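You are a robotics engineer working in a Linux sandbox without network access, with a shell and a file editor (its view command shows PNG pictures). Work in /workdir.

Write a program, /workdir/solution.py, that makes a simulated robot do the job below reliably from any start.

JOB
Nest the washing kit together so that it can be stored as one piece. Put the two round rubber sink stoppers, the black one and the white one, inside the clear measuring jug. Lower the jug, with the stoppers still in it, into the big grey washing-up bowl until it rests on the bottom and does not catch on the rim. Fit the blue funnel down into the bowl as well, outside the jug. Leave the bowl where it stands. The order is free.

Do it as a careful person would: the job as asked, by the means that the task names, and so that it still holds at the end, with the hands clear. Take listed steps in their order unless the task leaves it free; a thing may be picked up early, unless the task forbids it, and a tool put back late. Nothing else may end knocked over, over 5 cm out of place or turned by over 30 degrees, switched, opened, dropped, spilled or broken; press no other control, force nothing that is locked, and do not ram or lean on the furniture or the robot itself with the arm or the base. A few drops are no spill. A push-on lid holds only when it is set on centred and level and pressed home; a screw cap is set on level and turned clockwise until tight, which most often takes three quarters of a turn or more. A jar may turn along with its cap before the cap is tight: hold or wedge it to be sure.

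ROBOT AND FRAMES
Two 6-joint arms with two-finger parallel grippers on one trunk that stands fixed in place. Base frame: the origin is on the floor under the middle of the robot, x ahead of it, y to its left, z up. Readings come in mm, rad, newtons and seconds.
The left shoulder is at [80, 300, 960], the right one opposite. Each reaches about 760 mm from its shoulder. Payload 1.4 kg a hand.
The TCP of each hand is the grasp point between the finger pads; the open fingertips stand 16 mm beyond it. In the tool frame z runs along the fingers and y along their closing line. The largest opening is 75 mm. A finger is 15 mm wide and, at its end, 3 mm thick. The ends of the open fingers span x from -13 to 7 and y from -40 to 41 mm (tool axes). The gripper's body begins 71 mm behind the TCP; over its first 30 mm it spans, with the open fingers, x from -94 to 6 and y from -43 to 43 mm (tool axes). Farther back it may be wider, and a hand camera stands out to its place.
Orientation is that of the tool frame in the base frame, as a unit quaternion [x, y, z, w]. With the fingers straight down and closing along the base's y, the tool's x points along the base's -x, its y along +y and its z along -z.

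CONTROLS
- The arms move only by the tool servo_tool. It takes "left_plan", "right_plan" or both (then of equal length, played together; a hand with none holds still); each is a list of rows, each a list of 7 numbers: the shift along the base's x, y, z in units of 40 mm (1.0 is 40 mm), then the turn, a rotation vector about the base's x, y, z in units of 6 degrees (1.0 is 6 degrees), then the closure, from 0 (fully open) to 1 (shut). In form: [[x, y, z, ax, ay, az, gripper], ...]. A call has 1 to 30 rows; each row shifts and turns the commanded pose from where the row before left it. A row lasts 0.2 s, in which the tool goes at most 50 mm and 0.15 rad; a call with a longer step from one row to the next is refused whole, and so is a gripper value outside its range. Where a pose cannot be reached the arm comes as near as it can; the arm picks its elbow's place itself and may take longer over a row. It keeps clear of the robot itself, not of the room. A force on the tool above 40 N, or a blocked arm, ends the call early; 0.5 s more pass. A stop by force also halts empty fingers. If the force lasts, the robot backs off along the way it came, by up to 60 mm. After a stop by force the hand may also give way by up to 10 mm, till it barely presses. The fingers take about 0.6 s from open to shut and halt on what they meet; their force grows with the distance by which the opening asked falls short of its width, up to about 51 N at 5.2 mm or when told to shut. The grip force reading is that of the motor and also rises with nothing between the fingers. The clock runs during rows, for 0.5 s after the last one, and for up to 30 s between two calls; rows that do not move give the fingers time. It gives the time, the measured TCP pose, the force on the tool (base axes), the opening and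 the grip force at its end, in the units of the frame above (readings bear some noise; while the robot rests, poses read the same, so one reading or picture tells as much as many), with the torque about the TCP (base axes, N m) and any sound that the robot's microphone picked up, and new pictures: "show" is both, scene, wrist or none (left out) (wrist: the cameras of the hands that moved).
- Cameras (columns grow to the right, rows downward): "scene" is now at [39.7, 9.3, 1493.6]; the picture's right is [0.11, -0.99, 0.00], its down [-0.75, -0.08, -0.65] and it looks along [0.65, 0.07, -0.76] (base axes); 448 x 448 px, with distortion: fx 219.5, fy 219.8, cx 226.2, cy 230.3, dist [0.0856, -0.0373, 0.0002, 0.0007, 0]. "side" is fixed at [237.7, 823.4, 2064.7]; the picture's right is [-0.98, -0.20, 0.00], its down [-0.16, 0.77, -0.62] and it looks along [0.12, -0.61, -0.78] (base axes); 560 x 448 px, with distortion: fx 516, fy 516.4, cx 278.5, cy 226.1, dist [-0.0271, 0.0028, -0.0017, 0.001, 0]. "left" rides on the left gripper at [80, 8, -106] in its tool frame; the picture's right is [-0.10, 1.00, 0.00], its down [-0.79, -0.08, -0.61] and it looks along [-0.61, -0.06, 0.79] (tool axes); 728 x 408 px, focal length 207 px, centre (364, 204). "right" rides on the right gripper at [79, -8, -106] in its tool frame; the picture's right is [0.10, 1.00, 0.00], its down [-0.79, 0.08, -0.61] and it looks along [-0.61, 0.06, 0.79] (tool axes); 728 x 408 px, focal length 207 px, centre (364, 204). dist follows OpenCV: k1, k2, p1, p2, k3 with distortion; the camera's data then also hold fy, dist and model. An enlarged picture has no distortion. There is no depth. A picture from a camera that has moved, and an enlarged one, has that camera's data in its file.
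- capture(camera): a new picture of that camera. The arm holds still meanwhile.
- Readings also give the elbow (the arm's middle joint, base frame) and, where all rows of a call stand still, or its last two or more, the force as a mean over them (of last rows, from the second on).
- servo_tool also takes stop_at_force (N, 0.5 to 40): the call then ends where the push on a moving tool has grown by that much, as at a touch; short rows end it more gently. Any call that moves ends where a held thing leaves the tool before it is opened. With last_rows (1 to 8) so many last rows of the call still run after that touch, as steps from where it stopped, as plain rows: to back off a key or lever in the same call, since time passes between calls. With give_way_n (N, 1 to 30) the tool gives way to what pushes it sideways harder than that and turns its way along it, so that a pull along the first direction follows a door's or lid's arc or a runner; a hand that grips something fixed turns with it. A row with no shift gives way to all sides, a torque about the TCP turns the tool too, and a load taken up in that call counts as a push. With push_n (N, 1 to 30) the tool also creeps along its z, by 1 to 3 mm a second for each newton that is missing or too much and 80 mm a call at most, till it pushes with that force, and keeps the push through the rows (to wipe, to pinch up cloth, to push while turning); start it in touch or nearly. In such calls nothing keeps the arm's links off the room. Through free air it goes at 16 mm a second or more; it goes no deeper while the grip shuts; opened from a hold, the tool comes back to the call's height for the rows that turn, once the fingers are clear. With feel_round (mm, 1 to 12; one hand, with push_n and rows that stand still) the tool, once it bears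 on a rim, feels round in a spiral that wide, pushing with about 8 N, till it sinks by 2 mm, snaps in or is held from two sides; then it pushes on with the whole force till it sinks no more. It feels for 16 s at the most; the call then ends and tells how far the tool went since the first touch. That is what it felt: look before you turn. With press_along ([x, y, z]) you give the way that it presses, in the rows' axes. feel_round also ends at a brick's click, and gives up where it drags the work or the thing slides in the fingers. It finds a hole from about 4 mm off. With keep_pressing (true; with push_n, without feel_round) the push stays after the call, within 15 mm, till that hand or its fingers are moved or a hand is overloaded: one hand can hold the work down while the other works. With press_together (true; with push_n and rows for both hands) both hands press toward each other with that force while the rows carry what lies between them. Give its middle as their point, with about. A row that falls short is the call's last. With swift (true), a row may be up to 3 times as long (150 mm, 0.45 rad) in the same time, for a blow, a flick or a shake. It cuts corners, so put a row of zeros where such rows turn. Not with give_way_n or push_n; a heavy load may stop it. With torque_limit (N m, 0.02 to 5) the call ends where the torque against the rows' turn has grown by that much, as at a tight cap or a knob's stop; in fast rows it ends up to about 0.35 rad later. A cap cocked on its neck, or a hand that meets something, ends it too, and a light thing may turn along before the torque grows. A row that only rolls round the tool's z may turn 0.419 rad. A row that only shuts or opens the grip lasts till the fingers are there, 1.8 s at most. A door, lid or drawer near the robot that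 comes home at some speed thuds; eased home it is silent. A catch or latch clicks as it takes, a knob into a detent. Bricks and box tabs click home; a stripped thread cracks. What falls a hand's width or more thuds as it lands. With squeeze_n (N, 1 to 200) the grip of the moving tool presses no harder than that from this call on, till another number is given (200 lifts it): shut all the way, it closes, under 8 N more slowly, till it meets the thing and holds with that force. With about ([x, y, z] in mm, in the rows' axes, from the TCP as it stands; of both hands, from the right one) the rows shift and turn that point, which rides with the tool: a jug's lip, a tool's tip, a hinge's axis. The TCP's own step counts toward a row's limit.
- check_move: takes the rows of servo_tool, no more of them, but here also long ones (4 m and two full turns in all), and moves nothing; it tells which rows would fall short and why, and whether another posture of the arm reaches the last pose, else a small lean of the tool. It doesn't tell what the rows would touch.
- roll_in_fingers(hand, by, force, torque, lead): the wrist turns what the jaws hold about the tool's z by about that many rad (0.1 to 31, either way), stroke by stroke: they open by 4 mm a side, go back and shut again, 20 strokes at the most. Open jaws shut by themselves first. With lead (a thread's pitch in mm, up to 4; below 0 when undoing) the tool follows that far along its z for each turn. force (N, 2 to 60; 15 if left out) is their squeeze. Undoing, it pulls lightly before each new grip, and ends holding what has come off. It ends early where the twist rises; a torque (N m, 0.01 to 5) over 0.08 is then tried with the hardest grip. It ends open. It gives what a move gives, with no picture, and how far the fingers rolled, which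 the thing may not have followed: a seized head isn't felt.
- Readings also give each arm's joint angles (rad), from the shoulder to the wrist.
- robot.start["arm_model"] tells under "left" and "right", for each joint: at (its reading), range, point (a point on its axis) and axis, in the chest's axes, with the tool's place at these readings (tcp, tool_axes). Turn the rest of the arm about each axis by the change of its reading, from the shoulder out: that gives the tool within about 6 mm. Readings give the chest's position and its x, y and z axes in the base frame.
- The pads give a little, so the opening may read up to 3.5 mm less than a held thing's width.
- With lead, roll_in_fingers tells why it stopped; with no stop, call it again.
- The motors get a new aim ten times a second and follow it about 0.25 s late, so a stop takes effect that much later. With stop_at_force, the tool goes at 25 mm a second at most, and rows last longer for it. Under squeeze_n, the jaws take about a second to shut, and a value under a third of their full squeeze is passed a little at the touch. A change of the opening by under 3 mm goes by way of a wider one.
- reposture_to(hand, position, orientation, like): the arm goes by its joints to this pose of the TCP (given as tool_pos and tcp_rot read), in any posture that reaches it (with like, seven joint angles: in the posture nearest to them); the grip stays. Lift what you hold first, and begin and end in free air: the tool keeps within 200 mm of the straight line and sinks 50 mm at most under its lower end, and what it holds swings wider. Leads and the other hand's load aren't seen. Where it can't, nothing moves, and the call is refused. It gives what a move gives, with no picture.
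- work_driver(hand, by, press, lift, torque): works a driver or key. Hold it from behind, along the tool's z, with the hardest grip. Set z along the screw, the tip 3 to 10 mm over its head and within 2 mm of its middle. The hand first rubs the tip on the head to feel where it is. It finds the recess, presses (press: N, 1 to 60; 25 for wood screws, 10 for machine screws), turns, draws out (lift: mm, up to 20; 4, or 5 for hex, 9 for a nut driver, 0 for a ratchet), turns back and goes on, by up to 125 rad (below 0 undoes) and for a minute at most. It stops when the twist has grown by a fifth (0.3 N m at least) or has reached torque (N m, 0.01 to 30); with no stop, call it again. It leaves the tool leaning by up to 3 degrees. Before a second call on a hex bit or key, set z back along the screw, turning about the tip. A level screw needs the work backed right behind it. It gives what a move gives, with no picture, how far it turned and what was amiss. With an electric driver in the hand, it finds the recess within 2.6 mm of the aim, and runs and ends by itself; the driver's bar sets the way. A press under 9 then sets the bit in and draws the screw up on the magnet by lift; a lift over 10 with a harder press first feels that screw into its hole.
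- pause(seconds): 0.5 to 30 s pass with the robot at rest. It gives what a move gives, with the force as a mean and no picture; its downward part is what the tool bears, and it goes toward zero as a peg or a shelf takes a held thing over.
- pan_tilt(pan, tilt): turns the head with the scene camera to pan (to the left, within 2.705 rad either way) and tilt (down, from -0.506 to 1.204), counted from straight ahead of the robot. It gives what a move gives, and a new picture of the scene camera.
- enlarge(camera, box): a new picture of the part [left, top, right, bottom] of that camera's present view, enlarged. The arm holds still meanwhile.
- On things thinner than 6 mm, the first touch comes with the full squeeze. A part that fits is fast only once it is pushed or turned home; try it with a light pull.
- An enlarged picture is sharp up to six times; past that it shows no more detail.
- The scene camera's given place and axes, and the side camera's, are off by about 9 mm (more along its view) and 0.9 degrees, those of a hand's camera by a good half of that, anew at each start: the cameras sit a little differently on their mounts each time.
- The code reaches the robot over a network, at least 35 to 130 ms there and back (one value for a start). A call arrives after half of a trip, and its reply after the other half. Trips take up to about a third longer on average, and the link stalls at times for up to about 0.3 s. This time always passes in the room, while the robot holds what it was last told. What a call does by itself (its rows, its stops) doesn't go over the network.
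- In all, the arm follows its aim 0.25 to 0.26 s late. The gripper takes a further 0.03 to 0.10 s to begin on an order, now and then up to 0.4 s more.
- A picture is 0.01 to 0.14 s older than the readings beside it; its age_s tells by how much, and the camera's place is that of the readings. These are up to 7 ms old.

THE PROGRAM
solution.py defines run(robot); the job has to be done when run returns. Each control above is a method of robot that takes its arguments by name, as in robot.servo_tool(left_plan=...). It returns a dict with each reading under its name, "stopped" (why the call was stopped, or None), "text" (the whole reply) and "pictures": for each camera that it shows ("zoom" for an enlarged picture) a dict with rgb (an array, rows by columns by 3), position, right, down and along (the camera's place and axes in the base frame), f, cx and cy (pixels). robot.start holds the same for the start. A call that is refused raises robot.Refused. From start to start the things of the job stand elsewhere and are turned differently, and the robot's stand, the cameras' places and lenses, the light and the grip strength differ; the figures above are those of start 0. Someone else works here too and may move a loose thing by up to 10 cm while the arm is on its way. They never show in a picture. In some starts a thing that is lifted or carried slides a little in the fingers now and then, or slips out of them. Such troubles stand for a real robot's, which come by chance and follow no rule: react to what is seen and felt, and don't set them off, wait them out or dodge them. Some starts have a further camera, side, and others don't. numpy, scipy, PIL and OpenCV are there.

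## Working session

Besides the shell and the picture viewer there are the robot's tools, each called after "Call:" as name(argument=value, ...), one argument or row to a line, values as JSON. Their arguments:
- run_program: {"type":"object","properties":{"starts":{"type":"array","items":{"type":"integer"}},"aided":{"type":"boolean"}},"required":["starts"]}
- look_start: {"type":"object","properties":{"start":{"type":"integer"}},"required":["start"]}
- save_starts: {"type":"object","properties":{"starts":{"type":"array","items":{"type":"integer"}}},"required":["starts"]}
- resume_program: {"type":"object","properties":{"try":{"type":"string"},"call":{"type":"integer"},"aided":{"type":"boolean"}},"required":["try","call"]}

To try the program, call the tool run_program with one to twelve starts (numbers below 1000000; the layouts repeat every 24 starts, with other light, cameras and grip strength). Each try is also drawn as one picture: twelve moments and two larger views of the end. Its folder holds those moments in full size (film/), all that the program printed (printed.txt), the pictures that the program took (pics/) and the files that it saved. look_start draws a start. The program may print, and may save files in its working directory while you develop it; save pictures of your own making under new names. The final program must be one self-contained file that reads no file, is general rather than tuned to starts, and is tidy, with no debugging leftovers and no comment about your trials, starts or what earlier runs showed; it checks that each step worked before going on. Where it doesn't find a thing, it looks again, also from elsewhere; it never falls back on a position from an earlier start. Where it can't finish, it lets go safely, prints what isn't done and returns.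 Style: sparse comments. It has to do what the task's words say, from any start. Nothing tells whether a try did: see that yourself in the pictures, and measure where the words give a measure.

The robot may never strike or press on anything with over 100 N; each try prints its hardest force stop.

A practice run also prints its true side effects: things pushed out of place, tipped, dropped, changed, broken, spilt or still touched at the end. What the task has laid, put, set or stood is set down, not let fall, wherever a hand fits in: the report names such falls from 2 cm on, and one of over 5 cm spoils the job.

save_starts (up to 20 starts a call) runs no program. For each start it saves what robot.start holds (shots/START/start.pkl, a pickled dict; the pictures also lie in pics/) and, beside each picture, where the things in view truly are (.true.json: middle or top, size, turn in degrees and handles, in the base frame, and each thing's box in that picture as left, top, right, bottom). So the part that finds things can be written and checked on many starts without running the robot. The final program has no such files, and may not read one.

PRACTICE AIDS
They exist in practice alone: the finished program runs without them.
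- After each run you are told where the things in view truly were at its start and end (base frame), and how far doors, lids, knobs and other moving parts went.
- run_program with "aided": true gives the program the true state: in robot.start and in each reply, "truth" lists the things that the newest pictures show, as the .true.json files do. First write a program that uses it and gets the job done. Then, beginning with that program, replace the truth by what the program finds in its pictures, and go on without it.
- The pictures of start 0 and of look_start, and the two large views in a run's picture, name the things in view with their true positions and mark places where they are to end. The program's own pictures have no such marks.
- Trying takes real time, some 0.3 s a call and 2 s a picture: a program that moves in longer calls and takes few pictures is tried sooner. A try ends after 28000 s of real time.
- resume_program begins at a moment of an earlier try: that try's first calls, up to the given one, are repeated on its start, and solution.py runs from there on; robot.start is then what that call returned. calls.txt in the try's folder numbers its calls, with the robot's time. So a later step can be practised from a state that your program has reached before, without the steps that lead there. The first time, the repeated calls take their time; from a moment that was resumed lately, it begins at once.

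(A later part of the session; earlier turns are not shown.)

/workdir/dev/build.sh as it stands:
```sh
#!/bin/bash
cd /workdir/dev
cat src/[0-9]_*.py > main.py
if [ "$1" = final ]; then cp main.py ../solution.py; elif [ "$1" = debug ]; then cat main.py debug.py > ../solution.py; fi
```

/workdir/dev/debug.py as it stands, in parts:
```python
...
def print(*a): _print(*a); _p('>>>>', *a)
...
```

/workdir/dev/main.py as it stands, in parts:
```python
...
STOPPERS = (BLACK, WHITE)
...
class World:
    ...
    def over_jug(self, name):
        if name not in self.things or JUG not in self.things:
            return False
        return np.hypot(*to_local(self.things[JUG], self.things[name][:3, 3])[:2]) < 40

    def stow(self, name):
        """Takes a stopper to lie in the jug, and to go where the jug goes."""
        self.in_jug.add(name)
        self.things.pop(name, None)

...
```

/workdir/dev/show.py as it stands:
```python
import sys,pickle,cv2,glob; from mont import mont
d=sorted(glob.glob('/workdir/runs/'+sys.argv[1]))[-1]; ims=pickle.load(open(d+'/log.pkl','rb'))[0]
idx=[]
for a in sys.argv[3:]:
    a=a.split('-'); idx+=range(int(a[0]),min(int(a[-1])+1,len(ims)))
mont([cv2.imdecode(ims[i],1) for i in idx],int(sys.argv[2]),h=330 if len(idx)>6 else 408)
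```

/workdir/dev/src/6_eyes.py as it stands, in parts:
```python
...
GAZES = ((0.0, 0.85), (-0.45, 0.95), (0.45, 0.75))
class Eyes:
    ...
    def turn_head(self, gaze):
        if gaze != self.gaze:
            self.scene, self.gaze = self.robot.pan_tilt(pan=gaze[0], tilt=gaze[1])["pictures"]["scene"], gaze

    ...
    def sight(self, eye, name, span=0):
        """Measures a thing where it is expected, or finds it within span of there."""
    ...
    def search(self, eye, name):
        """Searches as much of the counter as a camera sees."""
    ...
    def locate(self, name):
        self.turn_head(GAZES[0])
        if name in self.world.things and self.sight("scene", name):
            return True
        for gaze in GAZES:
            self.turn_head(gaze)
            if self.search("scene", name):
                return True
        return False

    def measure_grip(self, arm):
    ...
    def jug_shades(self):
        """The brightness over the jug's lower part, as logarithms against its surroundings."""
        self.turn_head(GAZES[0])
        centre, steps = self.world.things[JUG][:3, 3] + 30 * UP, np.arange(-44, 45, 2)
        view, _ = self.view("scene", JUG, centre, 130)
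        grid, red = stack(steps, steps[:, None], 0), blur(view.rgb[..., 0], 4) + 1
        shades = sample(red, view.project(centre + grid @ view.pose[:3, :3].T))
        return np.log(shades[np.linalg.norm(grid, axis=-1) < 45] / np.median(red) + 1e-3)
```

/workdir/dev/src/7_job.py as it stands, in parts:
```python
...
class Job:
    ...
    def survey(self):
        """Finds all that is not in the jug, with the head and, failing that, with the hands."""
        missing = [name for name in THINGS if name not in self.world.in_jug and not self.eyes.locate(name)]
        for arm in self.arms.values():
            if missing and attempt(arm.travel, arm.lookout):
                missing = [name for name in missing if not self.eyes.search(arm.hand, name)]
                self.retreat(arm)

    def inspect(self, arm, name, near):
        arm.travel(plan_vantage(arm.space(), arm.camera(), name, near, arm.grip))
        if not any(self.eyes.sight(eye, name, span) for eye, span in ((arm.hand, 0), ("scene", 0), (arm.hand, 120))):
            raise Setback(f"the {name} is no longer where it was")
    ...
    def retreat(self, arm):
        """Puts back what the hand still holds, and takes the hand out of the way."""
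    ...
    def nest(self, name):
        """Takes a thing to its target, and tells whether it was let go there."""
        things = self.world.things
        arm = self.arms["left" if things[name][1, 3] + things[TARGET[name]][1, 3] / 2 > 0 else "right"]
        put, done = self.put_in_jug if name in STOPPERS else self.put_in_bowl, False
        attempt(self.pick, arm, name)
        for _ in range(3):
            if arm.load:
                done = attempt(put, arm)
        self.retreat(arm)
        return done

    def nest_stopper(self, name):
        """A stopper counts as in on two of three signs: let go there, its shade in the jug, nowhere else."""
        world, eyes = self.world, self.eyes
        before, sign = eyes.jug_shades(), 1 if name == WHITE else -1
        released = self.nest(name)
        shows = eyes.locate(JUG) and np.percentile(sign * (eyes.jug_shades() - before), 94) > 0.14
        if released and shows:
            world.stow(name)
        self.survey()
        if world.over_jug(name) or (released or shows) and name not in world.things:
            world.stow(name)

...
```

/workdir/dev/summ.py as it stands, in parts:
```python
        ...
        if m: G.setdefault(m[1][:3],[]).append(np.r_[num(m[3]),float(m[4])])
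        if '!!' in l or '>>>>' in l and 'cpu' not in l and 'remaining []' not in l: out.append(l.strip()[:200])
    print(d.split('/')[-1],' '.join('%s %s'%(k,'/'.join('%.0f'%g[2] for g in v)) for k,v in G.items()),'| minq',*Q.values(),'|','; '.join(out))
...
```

View /workdir/runs/013_start43/film.png

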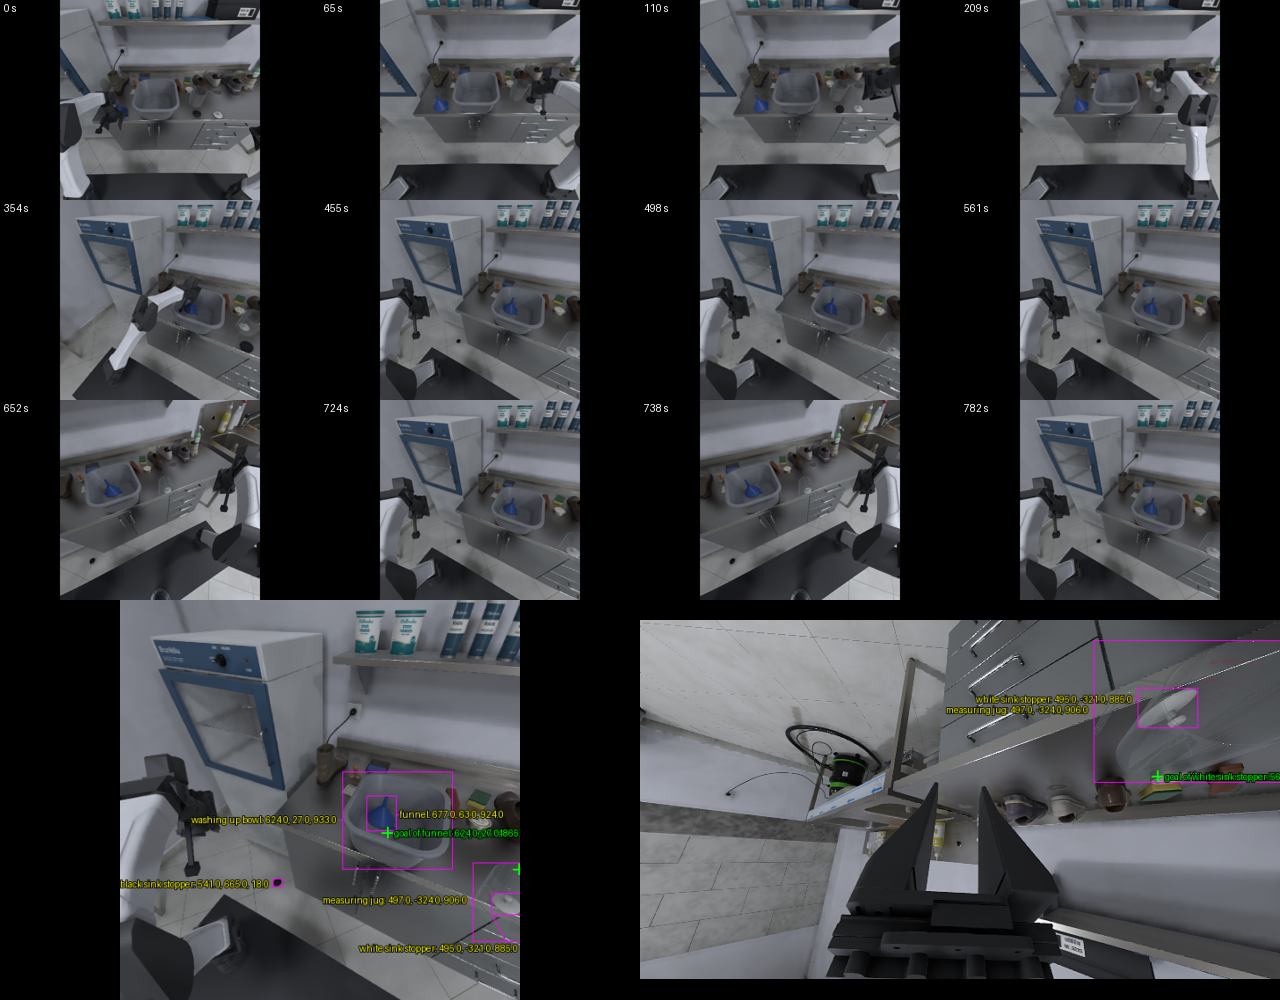

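```bash
cd /workdir/dev; cat > hist.py <<'E'
import sys,glob,pickle,numpy as np
for d in sorted(glob.glob('/workdir/runs/'+sys.argv[1])):
    L=pickle.load(open(d+'/log.pkl','rb'))[1]; last={}; print(d)
    for i,(v,name,_,_,_,res,t) in enumerate(L):
        if t is None: continue
        p=np.r_[t['centre'],t['tilt']]
        if name not in last or np.abs(p-last[name][-1][1]).max()>12: last.setdefault(name,[]).append((i,p))
    for n,v in last.items(): print('  ',n,' '.join('#%d(%d,%d,%d t%d)'%(i,*p) for i,p in v))
E
python hist.py '013*'; grep -n -B3 -A3 "no clear" ../runs/013_start8/trace.txt | cut -c1-200; head -30 ../runs/013_start8/trace.txt | grep sight | cut -c1-170
```

```text
/workdir/runs/013_start0
   bowl #0(550,50,933 t0)
   black stopper #2(434,-195,876 t0) #24(435,-194,906 t0) #26(416,-194,876 t0) #40(416,-193,906 t0) #42(524,-373,1042 t1) #43(566,-248,930 t3)
   funnel #6(473,368,920 t0) #81(474,367,951 t0) #84(453,367,920 t0) #96(451,366,949 t0) #99(449,134,1117 t0) #101(594,107,956 t0) #104(595,107,924 t0)
   jug #10(550,-265,930 t0) #115(551,-261,957 t0) #118(383,-262,906 t86)
   white stopper #14(439,-343,876 t0) #53(439,-344,905 t1) #55(514,-368,1048 t7) #59(440,-342,905 t0) #64(443,-342,876 t0) #68(443,-343,906 t0) #70(514,-369,1046 t7) #71(548,-252,927 t1)
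/workdir/runs/013_start43
   bowl #0(624,27,933 t0)
   black stopper #2(534,-284,876 t0) #21(550,-354,876 t0) #26(549,-355,905 t0) #30(510,-296,877 t131) #217(541,665,18 t0)
   funnel #6(552,306,920 t0) #127(552,306,949 t0) #130(531,306,920 t0) #163(532,308,949 t0) #166(501,120,1109 t10) #168(674,62,955 t1) #171(677,63,924 t0)
   jug #10(650,-315,930 t0) #195(647,-317,959 t0) #198(497,-324,906 t86)
   white stopper #14(520,-435,876 t0) #59(518,-435,905 t0) #61(585,-436,1029 t8) #63(556,-204,1022 t1) #65(521,-435,904 t0) #84(522,-436,876 t0) #95(523,-436,906 t1) #97(558,-206,1022 t1) #98(669,-297,946 t10)
/workdir/runs/013_start8
   bowl #0(700,0,933 t0)
   black stopper #2(586,-260,876 t0) #27(586,-260,903 t0) #29(564,-260,876 t0) #60(565,-259,903 t0) #62(628,-436,1024 t4) #63(720,-304,961 t12)
   funnel #6(707,284,920 t0) #80(705,285,946 t1) #83(689,309,920 t0) #95(690,310,949 t1) #98(536,207,1107 t13) #100(748,54,954 t0) #103(748,54,924 t0)
   jug #10(700,-315,930 t0) #109(695,-317,958 t1) #112(604,-448,906 t86)
   white stopper #16(591,-462,876 t0) #52(717,-300,880 t0)
108-[127 173.6] #69 sight scene white stopper 0 True q 0.66 vis 1.00 inn [-0.3  1.1  0.1  0.4 -0.4 -0.1] err [-0.9 -9.1 -4. ] eye [ -4.4   1.2 -15.9   1.3  -0.4   0.8]
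109-[129 181.2]   follow right [ 586.  -307.2  954.5    0.1   54.9    0. ] off [-1.2 -0.5  3.  -0.2 -0.1  0. ] [-5.2, 0.5, -0.6]
110-[130 181.2] #70 sight right white stopper 0 True q 0.46 vis 1.00 inn [-4.7  2.2  1.7 -0.2 -0.3 -0.1] err [-1.4 -8.8 -3.9] eye [-0.   0.  -0.   2.5 -2.1  3.5]
111:[130 181.2] >>>> Setback: there is no clear way for the right hand.
112-[131 187.0]   follow right [ 230. -480. 1050.  -46.   35.    0.] off [ 0.1 -0.5  1.  -0.3 -0.1 -0. ] [1.4, 0.2, -2.8]
113-[132 187.0] #71 sight scene jug 0 True q 0.71 vis 1.00 inn [ 0.8 -0.1 -0.5  0.1  0.3 -0. ] err [-3.9 -7.3  0.1] eye [ -4.5   1.3 -15.9   1.3  -0.4   0.9]
114-[134 187.0] #72 sight scene bowl 0 True q 0.83 vis 1.00 inn [ 1.9  0.2 -1.2  0.  -0.1 -0. ] err [-1.1 -6.7 -0.1] eye [ -4.4   1.2 -16.    1.3  -0.4   0.9]
[  7  13.6] #1 sight scene bowl 0 True q 0.83 vis 1.00 inn [  0.6  -0.6 -27.8  -0.8   1.1  -0.2] err [  6.6 -11.5  -0. ] eye [ 0.  -6.3 -9.4  1.2 -0.3  0.3]
[ 11  13.6] #5 sight scene black stopper 20 True q 0.81 vis 1.00 inn [-4.9  2.8  2.6 -0.2 -0.  -0.1] err [  6.5 -10.4   0. ] eye [ 0.  -6.2 -9.2  1.2 -0.3  0.3]
[ 16  23.3] #9 sight left funnel 20 True q 0.91 vis 1.00 inn [-1.8  0.7 -6.6  2.   0.8 -0.3] err [ 3.8 -6.9 -0. ] eye [ 0.  -0.   0.  -0.7  1.8 -0.4]
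[ 20  23.3] #13 sight left jug 20 False q 0.45 vis 0.56 inn [  0.5  -6.8  -7.7   0.4   1.2 -32.8] err [124.9 -30.2   0. ] eye [ 0.  -0.   0.  -0.7  1.8 -0.4]
[ 21  23.3] #14 sight left jug 20 False q 0.37 vis 0.92 inn [-0.5 -9.  -7.9  0.   0.9 -7.9] err [ 98.5 522.9   0. ] eye [ 0.  -0.   0.  -0.7  1.8 -0.4]
[ 22  23.3] #15 sight left jug 20 False q 0.48 vis 0.41 inn [ -6.9  -0.   -2.1   0.3   4.3 -88.2] err [115.7 844.4   0. ] eye [ 0.  -0.   0.  -0.7  1.8 -0.4]
[ 26  23.3] #19 sight left white stopper 20 True q 0.84 vis 0.92 inn [-1.3  6.8  0.2  0.  -0.  -0. ] err [-14.2   4.2   0. ] eye [ 0.  -0.   0.  -0.7  1.8 -0.4]
[ 32  46.5] #23 sight right jug 20 True q 0.72 vis 1.00 inn [ 2.9 -2.  12.6 -4.  -2.2 -2. ] err [ 0.1 12.2 -0. ] eye [-0.   0.  -0.   2.5 -3.5  0.9]
[ 36  63.1] #24 sight right black stopper 0 True q 0.81 vis 1.00 inn [-6.3  6.6 -2.5 -0.8 -0.1  0.5] err [ 1.9 -6.1 -0. ] eye [-0.   0.  -0.   2.8 -3.3  1.2]
[ 38  65.2] #25 sight right black stopper 0 True q 0.89 vis 1.00 inn [ 0.   2.2 -0.7 -0.6  0.   0.1] err [ 1.7 -4.6 -0. ] eye [-0.   0.  -0.   2.8 -2.8  2.2]
[ 42  70.1] #26 sight right black stopper 0 True q 0.83 vis 0.94 inn [ 0.1 -1.8 -0.6 -0.3 -0.2  0.1] err [ 1.6 -4.8 -0. ] eye [-0.   0.  -0.   2.9 -2.7  2.2]
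```

```bash
cd /workdir/dev; sed -n 33,110p ../runs/013_start8/trace.txt | grep -v -e follow -e settle -e "scene bowl" -e "scene funnel"| sed 's/ eye .*//' | cut -c1-170; python show.py 013_start8 4 29-36
```

```text
[ 45  73.4] >>>> INJECT drop black stopper
[ 47  76.9]    !! None {'heard': 'thud'}
[ 47  76.9]   fingers 30 29.5 0.1
[ 48  78.1]   fingers 0 0.0 41.6
[ 50  81.2] #28 sight right jug 0 True q 0.74 vis 0.98 inn [ -1.3 -13.   -0.5  -0.8  -0.3   0.6] err [-0.1 -6.9  0. ]
[ 51  81.2] #29 sight right black stopper 0 False q 0.57 vis 0.69 inn [-24.7   3.9  19.    0.5  11.6   0.5] err [  64.8 -175.7  148.9]
[ 51  81.2]   GRIP black stopper False tcp [-3.4  0.6 34.6] w 0.0 est [ 628.8 -435.7 1006.9] 5 true [ 564. -260.  858.    0.]
[ 51  81.2] >>>> Setback: the black stopper has left the fingers.
[ 53  84.2]   fingers 32.0 31.9 0.0
[ 55  88.8] #30 sight scene jug 0 True q 0.71 vis 1.00 inn [ 3.1  1.8 -0.2 -0.2  0.5  0.5] err [ 0.3 -4.9  0. ]
[ 59  88.8] #33 sight scene jug 0 True q 0.70 vis 1.00 inn [ 0.6 -0.1 -0.5  0.1  0.5 -0.2] err [ 0.5 -5.3  0. ]
[ 60  88.8] #34 sight scene black stopper 0 True q 0.80 vis 1.00 inn [-41.6 -28.6   0.6  -0.2  -0.1  -0.1] err [  23.7 -204.6    0. ]
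[ 61  88.8] #35 sight scene white stopper 0 True q 0.92 vis 1.00 inn [ 3.4 -8.   1.1 -0.2 -0.1 -0. ] err [-3.4 -2.3  0. ]
[ 64  96.1] #36 sight right black stopper 0 True q 0.82 vis 1.00 inn [ 0.1 -0.1  0.4 -0.3 -0.3 -0.3] err [  23.6 -204.5    0. ]
[ 66  98.6] #37 sight right black stopper 0 True q 0.79 vis 1.00 inn [ 0.3 -1.   1.  -0.4 -0.4  0. ] err [  23.1 -204.6    0. ]
[ 69 102.1] #38 sight right black stopper 0 True q 0.66 vis 1.00 inn [ 0.2  0.2 -1.5 -0.4 -0.5 -0. ] err [  22.8 -204.7   -0. ]
[ 70 103.6]   fingers 0 16.3 54.4
[ 72 105.4] #39 sight right black stopper 0 True q 0.84 vis 0.81 inn [ 1.1 -0.1  0.1 -0.7 -0.6  0. ] err [  23.5 -204.6   27.7]
[ 72 105.4]   GRIP black stopper True tcp [-0.5  0.4 35.6] w 16.3 est [ 587.5 -464.6  885.7] 0 true [ 564. -260.  858.    0.]
[ 74 108.4] #40 sight right jug 0 True q 0.76 vis 1.00 inn [-0.5  3.4  0.4 -0.  -0.2  0.9] err [-0.6 -5.8  0. ]
[ 75 108.4] #41 sight right black stopper 0 True q 0.82 vis 0.81 inn [ 1.  -0.  -0.3 -0.2 -0.5  0. ] err [  52.5 -187.7  146.9]
[ 75 108.4]   GRIP black stopper True tcp [-1.   0.5 35.7] w 16.3 est [ 616.5 -447.7 1004.9] 5 true [ 564. -260.  858.    0.]
[ 78 116.0] #42 sight right black stopper 0 True q 0.78 vis 0.81 inn [ 0.1  0.1  0.  -0.1 -0.1 -0. ] err [152.7 -46.2  79.8]
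[ 78 116.0]   GRIP black stopper True tcp [-1.   0.4 35.7] w 16.3 est [ 716.7 -306.2  937.8] 3 true [ 564. -260.  858.    0.]
[ 79 116.0] #43 sight right jug 0 True q 0.62 vis 0.55 inn [-1.7  0.4  1.1 -0.   0.  -1.2] err [-1.6 -6.   0.1]
[ 81 119.2]   fingers 26.0 26.2 0.1
[ 84 127.0] #44 sight scene jug 0 True q 0.71 vis 1.00 inn [ 1.5 -0.4 -0.7  0.1  0.5 -0. ] err [-2.5 -6.4  0.1]
[ 88 127.0] #47 sight scene jug 0 True q 0.70 vis 1.00 inn [ 0.9 -0.2 -0.5  0.1  0.4 -0. ] err [-2.5 -6.8  0.1]
[ 92 127.0] #51 sight scene black stopper 20 True q 0.83 vis 1.00 inn [-1.5  1.   1.3  0.1 -0.2 -0. ] err [-3.9 -3.8  0. ]
[ 93 127.0] #52 sight scene white stopper 0 False q 0.00 vis 1.00 inn [-1.   3.5 -0.7  0.  -0.1 -0. ] err [-132.2 -165.9   -4. ]
[ 97 127.0] #56 sight scene white stopper 20 True q 0.84 vis 1.00 inn [-3.8  2.3  0.5 -0.1 -0.3 -0.1] err [-0.3 -8.2 -4. ]
[100 139.8] #57 sight right black stopper 0 True q 0.85 vis 1.00 inn [ 2.4  1.7 -1.   0.2 -0.1  0.2] err [-3.8 -3.4 -0. ]
[102 141.9] #58 sight right black stopper 0 True q 0.89 vis 1.00 inn [ 0.5  0.3 -0.4  0.1 -0.2  0.1] err [-3.8 -3.4 -0. ]
[106 146.6] #59 sight right black stopper 0 True q 0.84 vis 0.94 inn [ 0.4 -0.2 -1.1  0.2 -0.2  0.2] err [-3.9 -3.4 -0.1]
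[107 148.1]   fingers 0 16.3 54.2
[109 149.9] #60 sight right black stopper 0 True q 0.90 vis 0.77 inn [ 1.   0.1 -0.3 -0.1 -0.3  0.1] err [-3.  -3.2  1.6]
[109 149.9]   GRIP black stopper True tcp [-2.3  0.1 35.1] w 16.3 est [ 562.  -262.2  885.6] 0 true [ 565. -259.  884.    0.]
[111 153.8] #61 sight right jug 0 True q 0.76 vis 0.99 inn [ 1.3 -4.5  0.4 -0.2 -0.2 -0. ] err [-3.5 -6.7  0.1]
[112 153.8] #62 sight right black stopper 0 True q 0.72 vis 0.77 inn [ 0.5 -0.  -0.1 -0.1 -0.1 -0. ] err [-6.4 -5.6  1.9]
[112 153.8]   GRIP black stopper True tcp [-2.6  0.1 35.2] w 16.3 est [ 621.6 -441.6 1004.9] 4 true [ 628. -436. 1003.    4.]
[116 162.6] #63 sight right black stopper 0 True q 0.82 vis 0.77 inn [-0. -0.  0. -0. -0.  0.] err [-1.2 -3.2  8.3]
[116 162.6]   GRIP black stopper True tcp [-2.5  0.1 35.2] w 16.3 est [ 718.8 -307.2  942.3] 12 true [ 720. -304.  934.   12.]
[117 162.6] #64 sight right jug 0 True q 0.58 vis 0.58 inn [-0.2  3.4  2.  -0.  -0.1 -2. ] err [-3.8 -6.6  0.1]
[119 165.4]   fingers 26.0 26.4 0.0
[122 173.6] #65 sight scene jug 0 True q 0.70 vis 1.00 inn [ 1.2 -0.2 -0.5  0.2  0.3 -0. ] err [-3.9 -6.8  0.2]
[126 173.6] #68 sight scene jug 0 True q 0.70 vis 1.00 inn [ 1.  -0.2 -0.5  0.2  0.3 -0.1] err [-3.9 -7.1  0.2]
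[127 173.6] #69 sight scene white stopper 0 True q 0.66 vis 1.00 inn [-0.3  1.1  0.1  0.4 -0.4 -0.1] err [-0.9 -9.1 -4. ]
[130 181.2] #70 sight right white stopper 0 True q 0.46 vis 1.00 inn [-4.7  2.2  1.7 -0.2 -0.3 -0.1] err [-1.4 -8.8 -3.9]
```

View /workdir/dev/v.png

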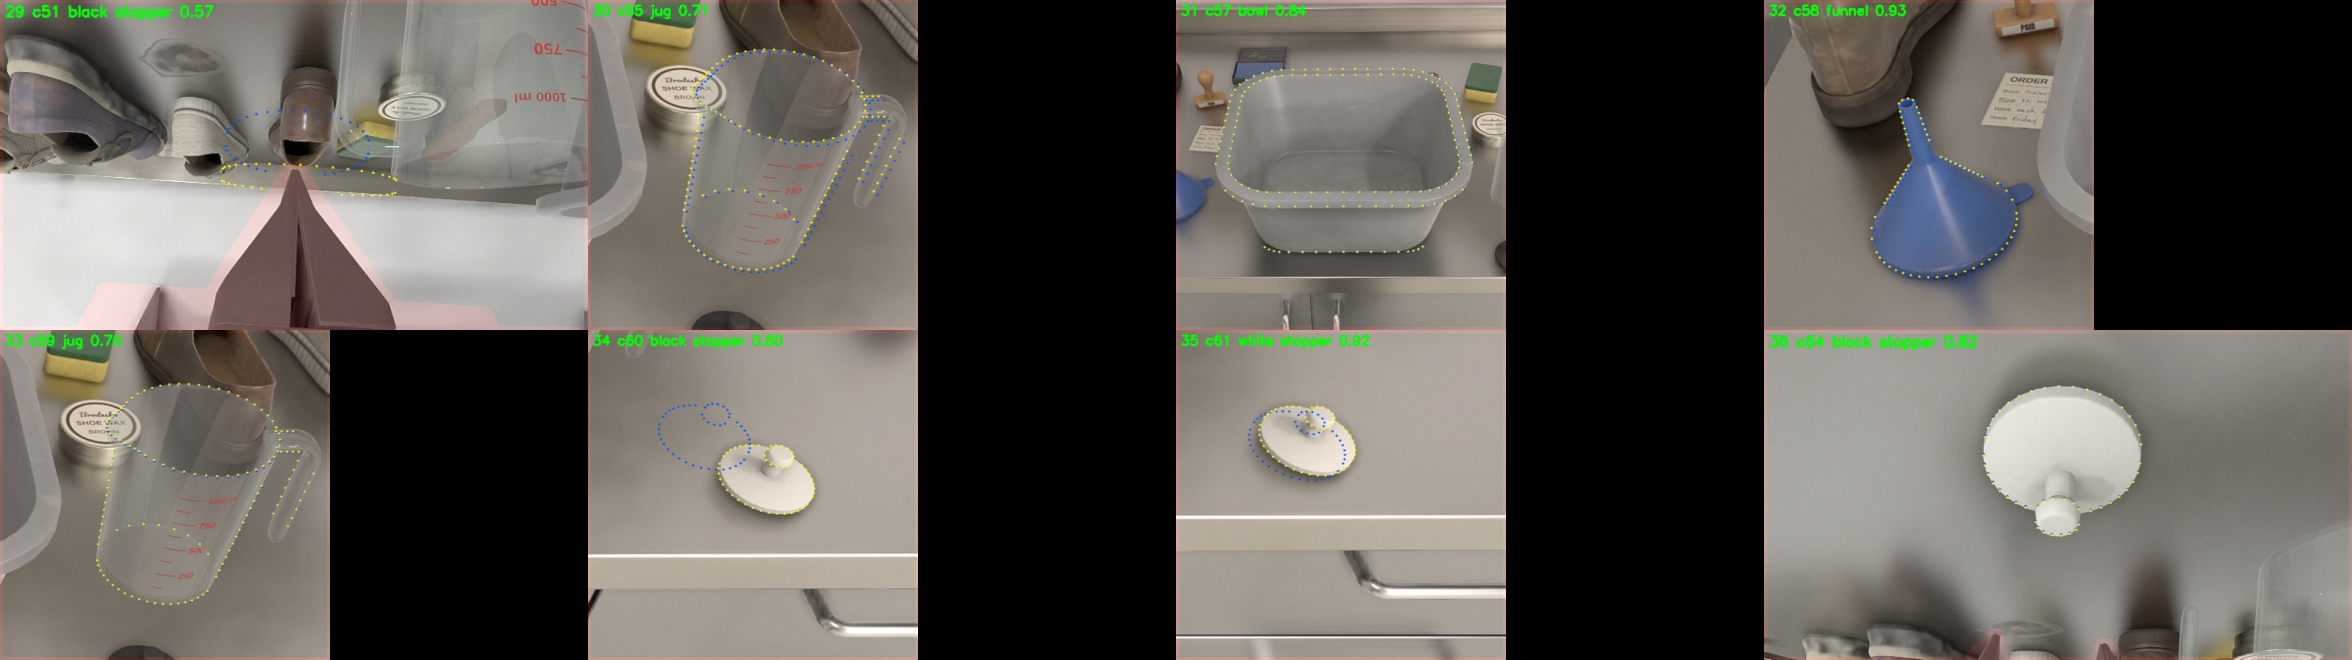

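```bash
cd /workdir/dev && cat > ed.py <<'E'
def sub(f,a,b):
    f='/workdir/dev/src/'+f; s=open(f).read(); assert s.count(a)==1,(f,a,s.count(a)); open(f,'w').write(s.replace(a,b))
E
python - <<'E'
from ed import sub
sub('6_eyes.py','''        self.turn_head(GAZES[0])
        if name in self.world.things and self.sight("scene", name):
            return True
        for gaze in GAZES:
            self.turn_head(gaze)
            if self.search("scene", name):
                return True
        return False
''','''        found = name in self.world.things and self.sight("scene", name)
        for gaze in GAZES:
            if not found:
                self.turn_head(gaze)
                found = self.search("scene", name)
        self.turn_head(GAZES[0])
        return found
''')
sub('6_eyes.py','''        self.turn_head(GAZES[0])
        centre, steps''','''        centre, steps''')
sub('7_job.py','''                self.retreat(arm)

    def inspect''','''                self.retreat(arm)
        for name in filter(self.world.over_jug, STOPPERS):
            self.world.stow(name)

    def inspect''')
sub('7_job.py','if world.over_jug(name) or (released or shows) and name','if (released or shows) and name')
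sub('7_job.py','''        self.retreat(arm)
        return done''','''        self.retreat(arm)
        if not done:
            things.pop(name, None)
        return done''')
sub('7_job.py','"""Takes a thing to its target, and tells whether it was let go there."""','"""Takes a thing to its target and tells whether it was let go there. If not, it is to be sought afresh."""')
E
sed -i "s/'remaining \[\]' not in l/'is nested' not in l/" summ.py; ./build.sh debug
```

```text
(no output)
```

Call:
run_program(
  starts=[96,97,98,99,100,101,102,103,104,105,106,107],
)

```text
start 96: the program ran to its end; ended at 203 s after 129 calls; force stops 0; side effects: none; picture: runs/014_start96/film.png
truly, at the start (base frame, mm): black sink stopper middle [434.0, -195.0, 876.0], turned -34.0 degrees; measuring jug middle [550.0, -265.0, 930.0], turned -90.0 degrees; white sink stopper middle [439.0, -343.0, 876.0], turned -167.0 degrees; washing up bowl middle [550.0, 50.0, 933.0], turned -90.0 degrees; funnel middle [473.0, 368.0, 920.0], turned -36.0 degrees; order card middle [710.0, 270.0, 858.0], turned -97.0 degrees; left cupboard door middle [429.0, 317.0, 475.0], turned to 0.0 degrees (shut 0.0, open 95.0); brown wax tin's lid middle [720.0, -230.0, 878.0], turned -90.0 degrees; brown wax tin middle [720.0, -230.0, 869.0], turned -90.0 degrees; top drawer middle [597.0, -557.0, 705.0], slid to 0.0 (shut 0.0, open 440.0); rubber stamp middle [830.0, 320.0, 897.0], turned -73.0 degrees; left brown ankle boot middle [820.0, 450.0, 951.0], turned 0.0 degrees
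truly, at the end (base frame, mm): black sink stopper middle [509.0, 9.0, 884.0], turned -74.0 degrees; measuring jug middle [487.0, 1.0, 934.0], turned -118.0 degrees; white sink stopper middle [471.0, 23.0, 893.0], turned -157.0 degrees; washing up bowl middle [550.0, 50.0, 933.0], turned -90.0 degrees; funnel middle [608.0, 106.0, 924.0], turned -57.0 degrees
truly, parts that move: left cupboard door turns from 0 (shut) to 95 (open) degrees: 0 at the start, 0 to 0 on the way, 0 at the end; top drawer slides from 0 (shut) to 440 (open) mm: 0 at the start, 0 to 0 on the way, 0 at the end; right cupboard door turns from 0 (shut) to 95 (open) degrees: 0 at the start, 0 to 0 on the way, 0 at the end; second drawer slides from 0 (shut) to 440 (open) mm: 0 at the start, 0 to 0 on the way, 0 at the end
The washing kit is nested.
cpu 58

start 97: the program ran to its end; ended at 220 s after 134 calls; force stops 0; side effects: none; picture: runs/014_start97/film.png
truly, at the start (base frame, mm): black sink stopper middle [513.0, -196.0, 876.0], turned -143.0 degrees; measuring jug middle [668.0, -256.0, 930.0], turned -91.0 degrees; white sink stopper middle [573.0, -408.0, 876.0], turned 178.0 degrees; washing up bowl middle [650.0, 100.0, 933.0], turned -90.0 degrees; funnel middle [658.0, 371.0, 920.0], turned -86.0 degrees; top drawer middle [697.0, -507.0, 705.0], slid to 0.0 (shut 0.0, open 440.0); order card middle [810.0, 320.0, 858.0], turned -97.0 degrees; left cupboard door middle [529.0, 367.0, 475.0], turned to 0.0 degrees (shut 0.0, open 95.0); brown wax tin's lid middle [820.0, -180.0, 878.0], turned -90.0 degrees; brown wax tin middle [820.0, -180.0, 869.0], turned -90.0 degrees
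truly, at the end (base frame, mm): black sink stopper middle [600.0, 57.0, 884.0], turned -105.0 degrees; measuring jug middle [600.0, 36.0, 934.0], turned -44.0 degrees; white sink stopper middle [599.0, 58.0, 921.0], turned -114.0 degrees; washing up bowl middle [650.0, 100.0, 933.0], turned -90.0 degrees; funnel middle [704.0, 157.0, 924.0], turned -113.0 degrees
truly, parts that move: top drawer slides from 0 (shut) to 440 (open) mm: 0 at the start, 0 to 0 on the way, 0 at the end; left cupboard door turns from 0 (shut) to 95 (open) degrees: 0 at the start, 0 to 0 on the way, 0 at the end; second drawer slides from 0 (shut) to 440 (open) mm: 0 at the start, 0 to 0 on the way, 0 at the end
The washing kit is nested.
cpu 60

start 98: the program ran to its end; ended at 228 s after 137 calls; force stops 0; side effects: none; picture: runs/014_start98/film.png
truly, at the start (base frame, mm): black sink stopper middle [517.0, -212.0, 876.0], turned 170.0 degrees; measuring jug middle [650.0, -265.0, 930.0], turned -90.0 degrees; white sink stopper middle [528.0, -378.0, 876.0], turned 166.0 degrees; washing up bowl middle [650.0, 50.0, 933.0], turned -90.0 degrees; funnel middle [564.0, 344.0, 920.0], turned 35.0 degrees; order card middle [810.0, 270.0, 858.0], turned -97.0 degrees; brown wax tin's lid middle [820.0, -230.0, 878.0], turned -90.0 degrees; brown wax tin middle [820.0, -230.0, 869.0], turned -90.0 degrees; left cupboard door middle [529.0, 317.0, 475.0], turned to 0.0 degrees (shut 0.0, open 95.0); top drawer middle [697.0, -557.0, 705.0], slid to 0.0 (shut 0.0, open 440.0)
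truly, at the end (base frame, mm): black sink stopper middle [599.0, 20.0, 884.0], turned 158.0 degrees; measuring jug middle [597.0, 0.0, 934.0], turned -73.0 degrees; white sink stopper middle [620.0, 2.0, 907.0], turned -134.0 degrees; washing up bowl middle [650.0, 50.0, 933.0], turned -90.0 degrees; funnel middle [704.0, 87.0, 924.0], turned -40.0 degrees
truly, parts that move: left cupboard door turns from 0 (shut) to 95 (open) degrees: 0 at the start, 0 to 0 on the way, 0 at the end; top drawer slides from 0 (shut) to 440 (open) mm: 0 at the start, 0 to 0 on the way, 0 at the end; right cupboard door turns from 0 (shut) to 95 (open) degrees: 0 at the start, 0 to 0 on the way, 0 at the end; second drawer slides from 0 (shut) to 440 (open) mm: 0 at the start, 0 to 0 on the way, 0 at the end
The washing kit is nested.
cpu 62

start 99: the program ran to its end; ended at 210 s after 135 calls; force stops 0; side effects: none; picture: runs/014_start99/film.png
truly, at the start (base frame, mm): black sink stopper middle [531.0, -277.0, 876.0], turned 85.0 degrees; measuring jug middle [650.0, -315.0, 930.0], turned -90.0 degrees; white sink stopper middle [610.0, -454.0, 876.0], turned -104.0 degrees; washing up bowl middle [650.0, 0.0, 933.0], turned -90.0 degrees; funnel middle [605.0, 321.0, 920.0], turned -21.0 degrees; order card middle [810.0, 220.0, 858.0], turned -97.0 degrees; left cupboard door middle [529.0, 267.0, 475.0], turned to 0.0 degrees (shut 0.0, open 95.0)
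truly, at the end (base frame, mm): black sink stopper middle [611.0, -38.0, 888.0], turned 108.0 degrees; measuring jug middle [600.0, -50.0, 934.0], turned -71.0 degrees; white sink stopper middle [572.0, -36.0, 894.0], turned -111.0 degrees; washing up bowl middle [650.0, 0.0, 933.0], turned -90.0 degrees; funnel middle [709.0, 63.0, 924.0], turned -49.0 degrees
truly, parts that move: left cupboard door turns from 0 (shut) to 95 (open) degrees: 0 at the start, 0 to 0 on the way, 0 at the end; top drawer slides from 0 (shut) to 440 (open) mm: 0 at the start, 0 to 0 on the way, 0 at the end; right cupboard door turns from 0 (shut) to 95 (open) degrees: 0 at the start, 0 to 0 on the way, 0 at the end; second drawer slides from 0 (shut) to 440 (open) mm: 0 at the start, 0 to 0 on the way, 0 at the end
The washing kit is nested.
cpu 59

start 100: the program ran to its end; ended at 209 s after 130 calls; force stops 0; side effects: none; picture: runs/014_start100/film.png
truly, at the start (base frame, mm): black sink stopper middle [532.0, -202.0, 876.0], turned 147.0 degrees; measuring jug middle [665.0, -316.0, 930.0], turned -86.0 degrees; white sink stopper middle [535.0, -431.0, 876.0], turned 127.0 degrees; washing up bowl middle [656.0, 79.0, 933.0], turned 177.0 degrees; funnel middle [624.0, 391.0, 920.0], turned -133.0 degrees; order card middle [810.0, 270.0, 858.0], turned -97.0 degrees; brown wax tin's lid middle [820.0, -230.0, 878.0], turned -90.0 degrees; brown wax tin middle [820.0, -230.0, 869.0], turned -90.0 degrees; left cupboard door middle [529.0, 317.0, 475.0], turned to 0.0 degrees (shut 0.0, open 95.0); top drawer middle [697.0, -557.0, 705.0], slid to 0.0 (shut 0.0, open 440.0)
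truly, at the end (base frame, mm): black sink stopper middle [589.0, 62.0, 884.0], turned 154.0 degrees; measuring jug middle [580.0, 44.0, 934.0], turned -64.0 degrees; white sink stopper middle [587.0, 63.0, 921.0], turned 161.0 degrees; washing up bowl middle [656.0, 79.0, 933.0], turned 177.0 degrees; funnel middle [721.0, 115.0, 924.0], turned -159.0 degrees
truly, parts that move: left cupboard door turns from 0 (shut) to 95 (open) degrees: 0 at the start, 0 to 0 on the way, 0 at the end; top drawer slides from 0 (shut) to 440 (open) mm: 0 at the start, 0 to 0 on the way, 0 at the end; right cupboard door turns from 0 (shut) to 95 (open) degrees: 0 at the start, 0 to 0 on the way, 0 at the end; second drawer slides from 0 (shut) to 440 (open) mm: 0 at the start, 0 to 0 on the way, 0 at the end
The washing kit is nested.
cpu 59

start 101: the program ran to its end; ended at 214 s after 139 calls; force stops 0; side effects: none; picture: runs/014_start101/film.png
truly, at the start (base frame, mm): black sink stopper middle [579.0, -215.0, 876.0], turned 6.0 degrees; measuring jug middle [727.0, -262.0, 930.0], turned 112.0 degrees; white sink stopper middle [560.0, -314.0, 876.0], turned -27.0 degrees; washing up bowl middle [700.0, 50.0, 933.0], turned -90.0 degrees; funnel middle [620.0, 408.0, 920.0], turned 137.0 degrees
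truly, at the end (base frame, mm): black sink stopper middle [664.0, -4.0, 884.0], turned 27.0 degrees; measuring jug middle [640.0, 6.0, 934.0], turned 123.0 degrees; white sink stopper middle [621.0, -14.0, 896.0], turned -101.0 degrees; washing up bowl middle [700.0, 50.0, 933.0], turned -90.0 degrees; funnel middle [751.0, 131.0, 924.0], turned 133.0 degrees
truly, parts that move: top drawer slides from 0 (shut) to 440 (open) mm: 0 at the start, 0 to 0 on the way, 0 at the end; right cupboard door turns from 0 (shut) to 95 (open) degrees: 0 at the start, 0 to 0 on the way, 0 at the end; second drawer slides from 0 (shut) to 440 (open) mm: 0 at the start, 0 to 0 on the way, 0 at the end
The washing kit is nested.
cpu 61

start 102: the program ran to its end; ended at 194 s after 125 calls; force stops 0; side effects: none; picture: runs/014_start102/film.png
truly, at the start (base frame, mm): black sink stopper middle [479.0, -176.0, 876.0], turned -85.0 degrees; measuring jug middle [540.0, -304.0, 930.0], turned -2.0 degrees; white sink stopper middle [444.0, -429.0, 876.0], turned 179.0 degrees; washing up bowl middle [550.0, 50.0, 933.0], turned -90.0 degrees; funnel middle [487.0, 433.0, 920.0], turned -116.0 degrees; order card middle [710.0, 270.0, 858.0], turned -97.0 degrees; left cupboard door middle [429.0, 317.0, 475.0], turned to 0.0 degrees (shut 0.0, open 95.0); brown wax tin's lid middle [720.0, -230.0, 878.0], turned -90.0 degrees; brown wax tin middle [720.0, -230.0, 869.0], turned -90.0 degrees; top drawer middle [597.0, -557.0, 705.0], slid to 0.0 (shut 0.0, open 440.0); rubber stamp middle [830.0, 320.0, 897.0], turned -73.0 degrees; left brown ankle boot middle [820.0, 450.0, 951.0], turned 0.0 degrees
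truly, at the end (base frame, mm): black sink stopper middle [520.0, -8.0, 884.0], turned -97.0 degrees; measuring jug middle [517.0, -8.0, 934.0], turned 32.0 degrees; white sink stopper middle [478.0, -27.0, 898.0], turned -80.0 degrees; washing up bowl middle [550.0, 50.0, 933.0], turned -90.0 degrees; funnel middle [587.0, 103.0, 924.0], turned -124.0 degrees
truly, parts that move: left cupboard door turns from 0 (shut) to 95 (open) degrees: 0 at the start, 0 to 0 on the way, 0 at the end; top drawer slides from 0 (shut) to 440 (open) mm: 0 at the start, 0 to 0 on the way, 0 at the end; right cupboard door turns from 0 (shut) to 95 (open) degrees: 0 at the start, 0 to 0 on the way, 0 at the end; second drawer slides from 0 (shut) to 440 (open) mm: 0 at the start, 0 to 0 on the way, 0 at the end
The washing kit is nested.
cpu 57

start 103: the program ran to its end; ended at 216 s after 131 calls; force stops 0; side effects: none; picture: runs/014_start103/film.png
truly, at the start (base frame, mm): black sink stopper middle [574.0, -137.0, 876.0], turned 174.0 degrees; measuring jug middle [694.0, -240.0, 930.0], turned -97.0 degrees; white sink stopper middle [518.0, -283.0, 876.0], turned -105.0 degrees; washing up bowl middle [650.0, 100.0, 933.0], turned -90.0 degrees; funnel middle [615.0, 453.0, 920.0], turned 26.0 degrees; top drawer middle [697.0, -507.0, 705.0], slid to 0.0 (shut 0.0, open 440.0); order card middle [810.0, 320.0, 858.0], turned -97.0 degrees; left cupboard door middle [529.0, 367.0, 475.0], turned to 0.0 degrees (shut 0.0, open 95.0); brown wax tin's lid middle [820.0, -180.0, 878.0], turned -90.0 degrees; brown wax tin middle [820.0, -180.0, 869.0], turned -90.0 degrees
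truly, at the end (base frame, mm): black sink stopper middle [600.0, 67.0, 884.0], turned 163.0 degrees; measuring jug middle [595.0, 44.0, 934.0], turned -64.0 degrees; white sink stopper middle [604.0, 65.0, 921.0], turned -70.0 degrees; washing up bowl middle [650.0, 100.0, 933.0], turned -90.0 degrees; funnel middle [705.0, 158.0, 924.0], turned 38.0 degrees
truly, parts that move: top drawer slides from 0 (shut) to 440 (open) mm: 0 at the start, 0 to 0 on the way, 0 at the end; left cupboard door turns from 0 (shut) to 95 (open) degrees: 0 at the start, 0 to 0 on the way, 0 at the end; right cupboard door turns from 0 (shut) to 95 (open) degrees: 0 at the start, 0 to 0 on the way, 0 at the end
The washing kit is nested.
cpu 58

start 104: the program ran to its end; ended at 216 s after 136 calls; force stops 0; side effects: none; picture: runs/014_start104/film.png
truly, at the start (base frame, mm): black sink stopper middle [586.0, -260.0, 876.0], turned 160.0 degrees; measuring jug middle [700.0, -315.0, 930.0], turned -90.0 degrees; white sink stopper middle [591.0, -462.0, 876.0], turned 85.0 degrees; washing up bowl middle [700.0, 0.0, 933.0], turned -90.0 degrees; funnel middle [707.0, 284.0, 920.0], turned -54.0 degrees
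truly, at the end (base frame, mm): black sink stopper middle [657.0, -32.0, 886.0], turned -169.0 degrees; measuring jug middle [647.0, -51.0, 934.0], turned -71.0 degrees; white sink stopper middle [624.0, -53.0, 894.0], turned 45.0 degrees; washing up bowl middle [700.0, 0.0, 933.0], turned -90.0 degrees; funnel middle [751.0, 54.0, 924.0], turned -61.0 degrees
truly, parts that move: top drawer slides from 0 (shut) to 440 (open) mm: 0 at the start, 0 to 0 on the way, 0 at the end; right cupboard door turns from 0 (shut) to 95 (open) degrees: 0 at the start, 0 to 0 on the way, 0 at the end; second drawer slides from 0 (shut) to 440 (open) mm: 0 at the start, 0 to 0 on the way, 0 at the end
The washing kit is nested.
cpu 58

start 105: the program ran to its end; ended at 212 s after 131 calls; force stops 0; side effects: none; picture: runs/014_start105/film.png
truly, at the start (base frame, mm): black sink stopper middle [561.0, -217.0, 876.0], turned 160.0 degrees; measuring jug middle [700.0, -265.0, 930.0], turned -90.0 degrees; white sink stopper middle [630.0, -409.0, 876.0], turned -76.0 degrees; washing up bowl middle [700.0, 50.0, 933.0], turned -90.0 degrees; funnel middle [639.0, 457.0, 920.0], turned 170.0 degrees; left cupboard door middle [579.0, 317.0, 475.0], turned to 0.0 degrees (shut 0.0, open 95.0)
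truly, at the end (base frame, mm): black sink stopper middle [640.0, 15.0, 884.0], turned -173.0 degrees; measuring jug middle [643.0, -6.0, 934.0], turned -67.0 degrees; white sink stopper middle [668.0, 10.0, 907.0], turned -42.0 degrees; washing up bowl middle [700.0, 50.0, 933.0], turned -90.0 degrees; funnel middle [748.0, 127.0, 924.0], turned 162.0 degrees
truly, parts that move: left cupboard door turns from 0 (shut) to 95 (open) degrees: 0 at the start, 0 to 0 on the way, 0 at the end; top drawer slides from 0 (shut) to 440 (open) mm: 0 at the start, 0 to 0 on the way, 0 at the end; right cupboard door turns from 0 (shut) to 95 (open) degrees: 0 at the start, 0 to 0 on the way, 0 at the end; second drawer slides from 0 (shut) to 440 (open) mm: 0 at the start, 0 to 0 on the way, 0 at the end
The washing kit is nested.
cpu 57

start 106: the program ran to its end; ended at 219 s after 134 calls; force stops 0; side effects: none; picture: runs/014_start106/film.png
truly, at the start (base frame, mm): black sink stopper middle [560.0, -220.0, 876.0], turned -148.0 degrees; measuring jug middle [674.0, -374.0, 930.0], turned 94.0 degrees; white sink stopper middle [511.0, -360.0, 876.0], turned 158.0 degrees; washing up bowl middle [650.0, 50.0, 933.0], turned -90.0 degrees; funnel middle [617.0, 375.0, 920.0], turned -139.0 degrees; order card middle [810.0, 270.0, 858.0], turned -97.0 degrees; brown wax tin's lid middle [820.0, -230.0, 878.0], turned -90.0 degrees; brown wax tin middle [820.0, -230.0, 869.0], turned -90.0 degrees; left cupboard door middle [529.0, 317.0, 475.0], turned to 0.0 degrees (shut 0.0, open 95.0); top drawer middle [697.0, -557.0, 705.0], slid to 0.0 (shut 0.0, open 440.0)
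truly, at the end (base frame, mm): black sink stopper middle [622.0, -19.0, 884.0], turned -141.0 degrees; measuring jug middle [601.0, 1.0, 934.0], turned 108.0 degrees; white sink stopper middle [582.0, -23.0, 894.0], turned -107.0 degrees; washing up bowl middle [650.0, 50.0, 933.0], turned -90.0 degrees; funnel middle [693.0, 112.0, 924.0], turned -147.0 degrees
truly, parts that move: left cupboard door turns from 0 (shut) to 95 (open) degrees: 0 at the start, 0 to 0 on the way, 0 at the end; top drawer slides from 0 (shut) to 440 (open) mm: 0 at the start, 0 to 0 on the way, 0 at the end; right cupboard door turns from 0 (shut) to 95 (open) degrees: 0 at the start, 0 to 0 on the way, 0 at the end
The washing kit is nested.
cpu 58

start 107: the program ran to its end; ended at 207 s after 130 calls; force stops 0; side effects: none; picture: runs/014_start107/film.png
truly, at the start (base frame, mm): black sink stopper middle [541.0, -230.0, 876.0], turned -83.0 degrees; measuring jug middle [661.0, -294.0, 930.0], turned -97.0 degrees; white sink stopper middle [514.0, -411.0, 876.0], turned -174.0 degrees; washing up bowl middle [650.0, 50.0, 933.0], turned -90.0 degrees; funnel middle [659.0, 380.0, 920.0], turned -42.0 degrees; order card middle [810.0, 270.0, 858.0], turned -97.0 degrees; brown wax tin's lid middle [820.0, -230.0, 878.0], turned -90.0 degrees; brown wax tin middle [820.0, -230.0, 869.0], turned -90.0 degrees; left cupboard door middle [529.0, 317.0, 475.0], turned to 0.0 degrees (shut 0.0, open 95.0); top drawer middle [697.0, -557.0, 705.0], slid to 0.0 (shut 0.0, open 440.0)
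truly, at the end (base frame, mm): black sink stopper middle [592.0, 20.0, 884.0], turned -43.0 degrees; measuring jug middle [593.0, 0.0, 934.0], turned -73.0 degrees; white sink stopper middle [616.0, 27.0, 913.0], turned -114.0 degrees; washing up bowl middle [650.0, 50.0, 933.0], turned -90.0 degrees; funnel middle [707.0, 111.0, 924.0], turned -54.0 degrees
truly, parts that move: left cupboard door turns from 0 (shut) to 95 (open) degrees: 0 at the start, 0 to 0 on the way, 0 at the end; top drawer slides from 0 (shut) to 440 (open) mm: 0 at the start, 0 to 0 on the way, 0 at the end; right cupboard door turns from 0 (shut) to 95 (open) degrees: 0 at the start, 0 to 0 on the way, 0 at the end; second drawer slides from 0 (shut) to 440 (open) mm: 0 at the start, 0 to 0 on the way, 0 at the end
The washing kit is nested.
cpu 58
```

```bash
cd /workdir/dev; python summ.py '014*'
```

```text
014_start100 bla 35/35/35 whi 34/34/34 fun 101/100/101 jug 123/123/122 | minq 0.6 0.78 0.53 0.77 0.82 | 
014_start101 bla 36/36/37 whi 37/37/37 fun 103/103/103 jug 129/129/132 | minq 0.61 0.56 0.49 0.69 0.6 | [ 44  67.6]    !! None {'heard': 'thud'}; #30 scene white  0 F q0.11 v1.00; #34 scene white  20 T q0.89 v1.00; #42 right jug 0 F q0.44 v0.69; #64 right jug 0 F q0.44 v0.68; #67 right jug 0 F q0.43 v0.56; #70 right jug 0 F q0.38 v0.56
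014_start102 bla 36/36/36 whi 35/34/35 fun 115/116/116 jug 120/119/119 | minq 0.64 0.89 0.55 0.64 0.79 | #64 scene jug 0 F q0.27 v0.16
014_start103 bla 35/35/36 whi 34/34/34 fun 101/101/101 jug 123/125/125 | minq 0.59 0.84 0.5 0.47 0.74 | #51 scene funnel 0 F q0.27 v0.12; #64 right jug 0 F q0.42 v0.62
014_start104 bla 34/34/34 whi 34/34/34 fun 104/105/105 jug 125/126/127 | minq 0.68 0.69 0.53 0.73 0.81 | 
014_start105 bla 36/36/36 whi 35/35/35 fun 102/102/102 jug 128/128/128 | minq 0.7 0.66 0.47 0.74 0.8 | 
014_start106 bla 34/34/34 whi 34/34/34 fun 102/102/102 jug 133/136/137 | minq 0.74 0.73 0.48 0.81 0.86 | 
014_start107 bla 37/37/37 whi 36/36/36 fun 100/101/101 jug 121/123/124 | minq 0.68 0.84 0.55 0.74 0.65 | 
014_start96 bla 35/35/35 whi 35/35/35 fun 100/100/100 jug 119/119/121 | minq 0.66 0.79 0.63 0.71 0.8 | 
014_start97 bla 35/35/35 whi 37/36/37 fun 102/102/102 jug 122/122/121 | minq 0.56 0.69 0.55 0.78 0.65 | #18 right black  0 F q0.33 v1.00; #19 scene black  0 F q0.19 v1.00; #20 right black  120 T q0.79 v1.00
014_start98 bla 35/35/35 whi 35/35/35 fun 100/100/100 jug 124/124/125 | minq 0.69 0.75 0.57 0.77 0.85 | #20 scene white  20 T q0.88 v1.00; #49 scene funnel 0 F q0.38 v0.18
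014_start99 bla 35/35/35 whi 36/36/36 fun 101/101/101 jug 121/122/120 | minq 0.65 0.65 0.54 0.77 0.81 | 
```

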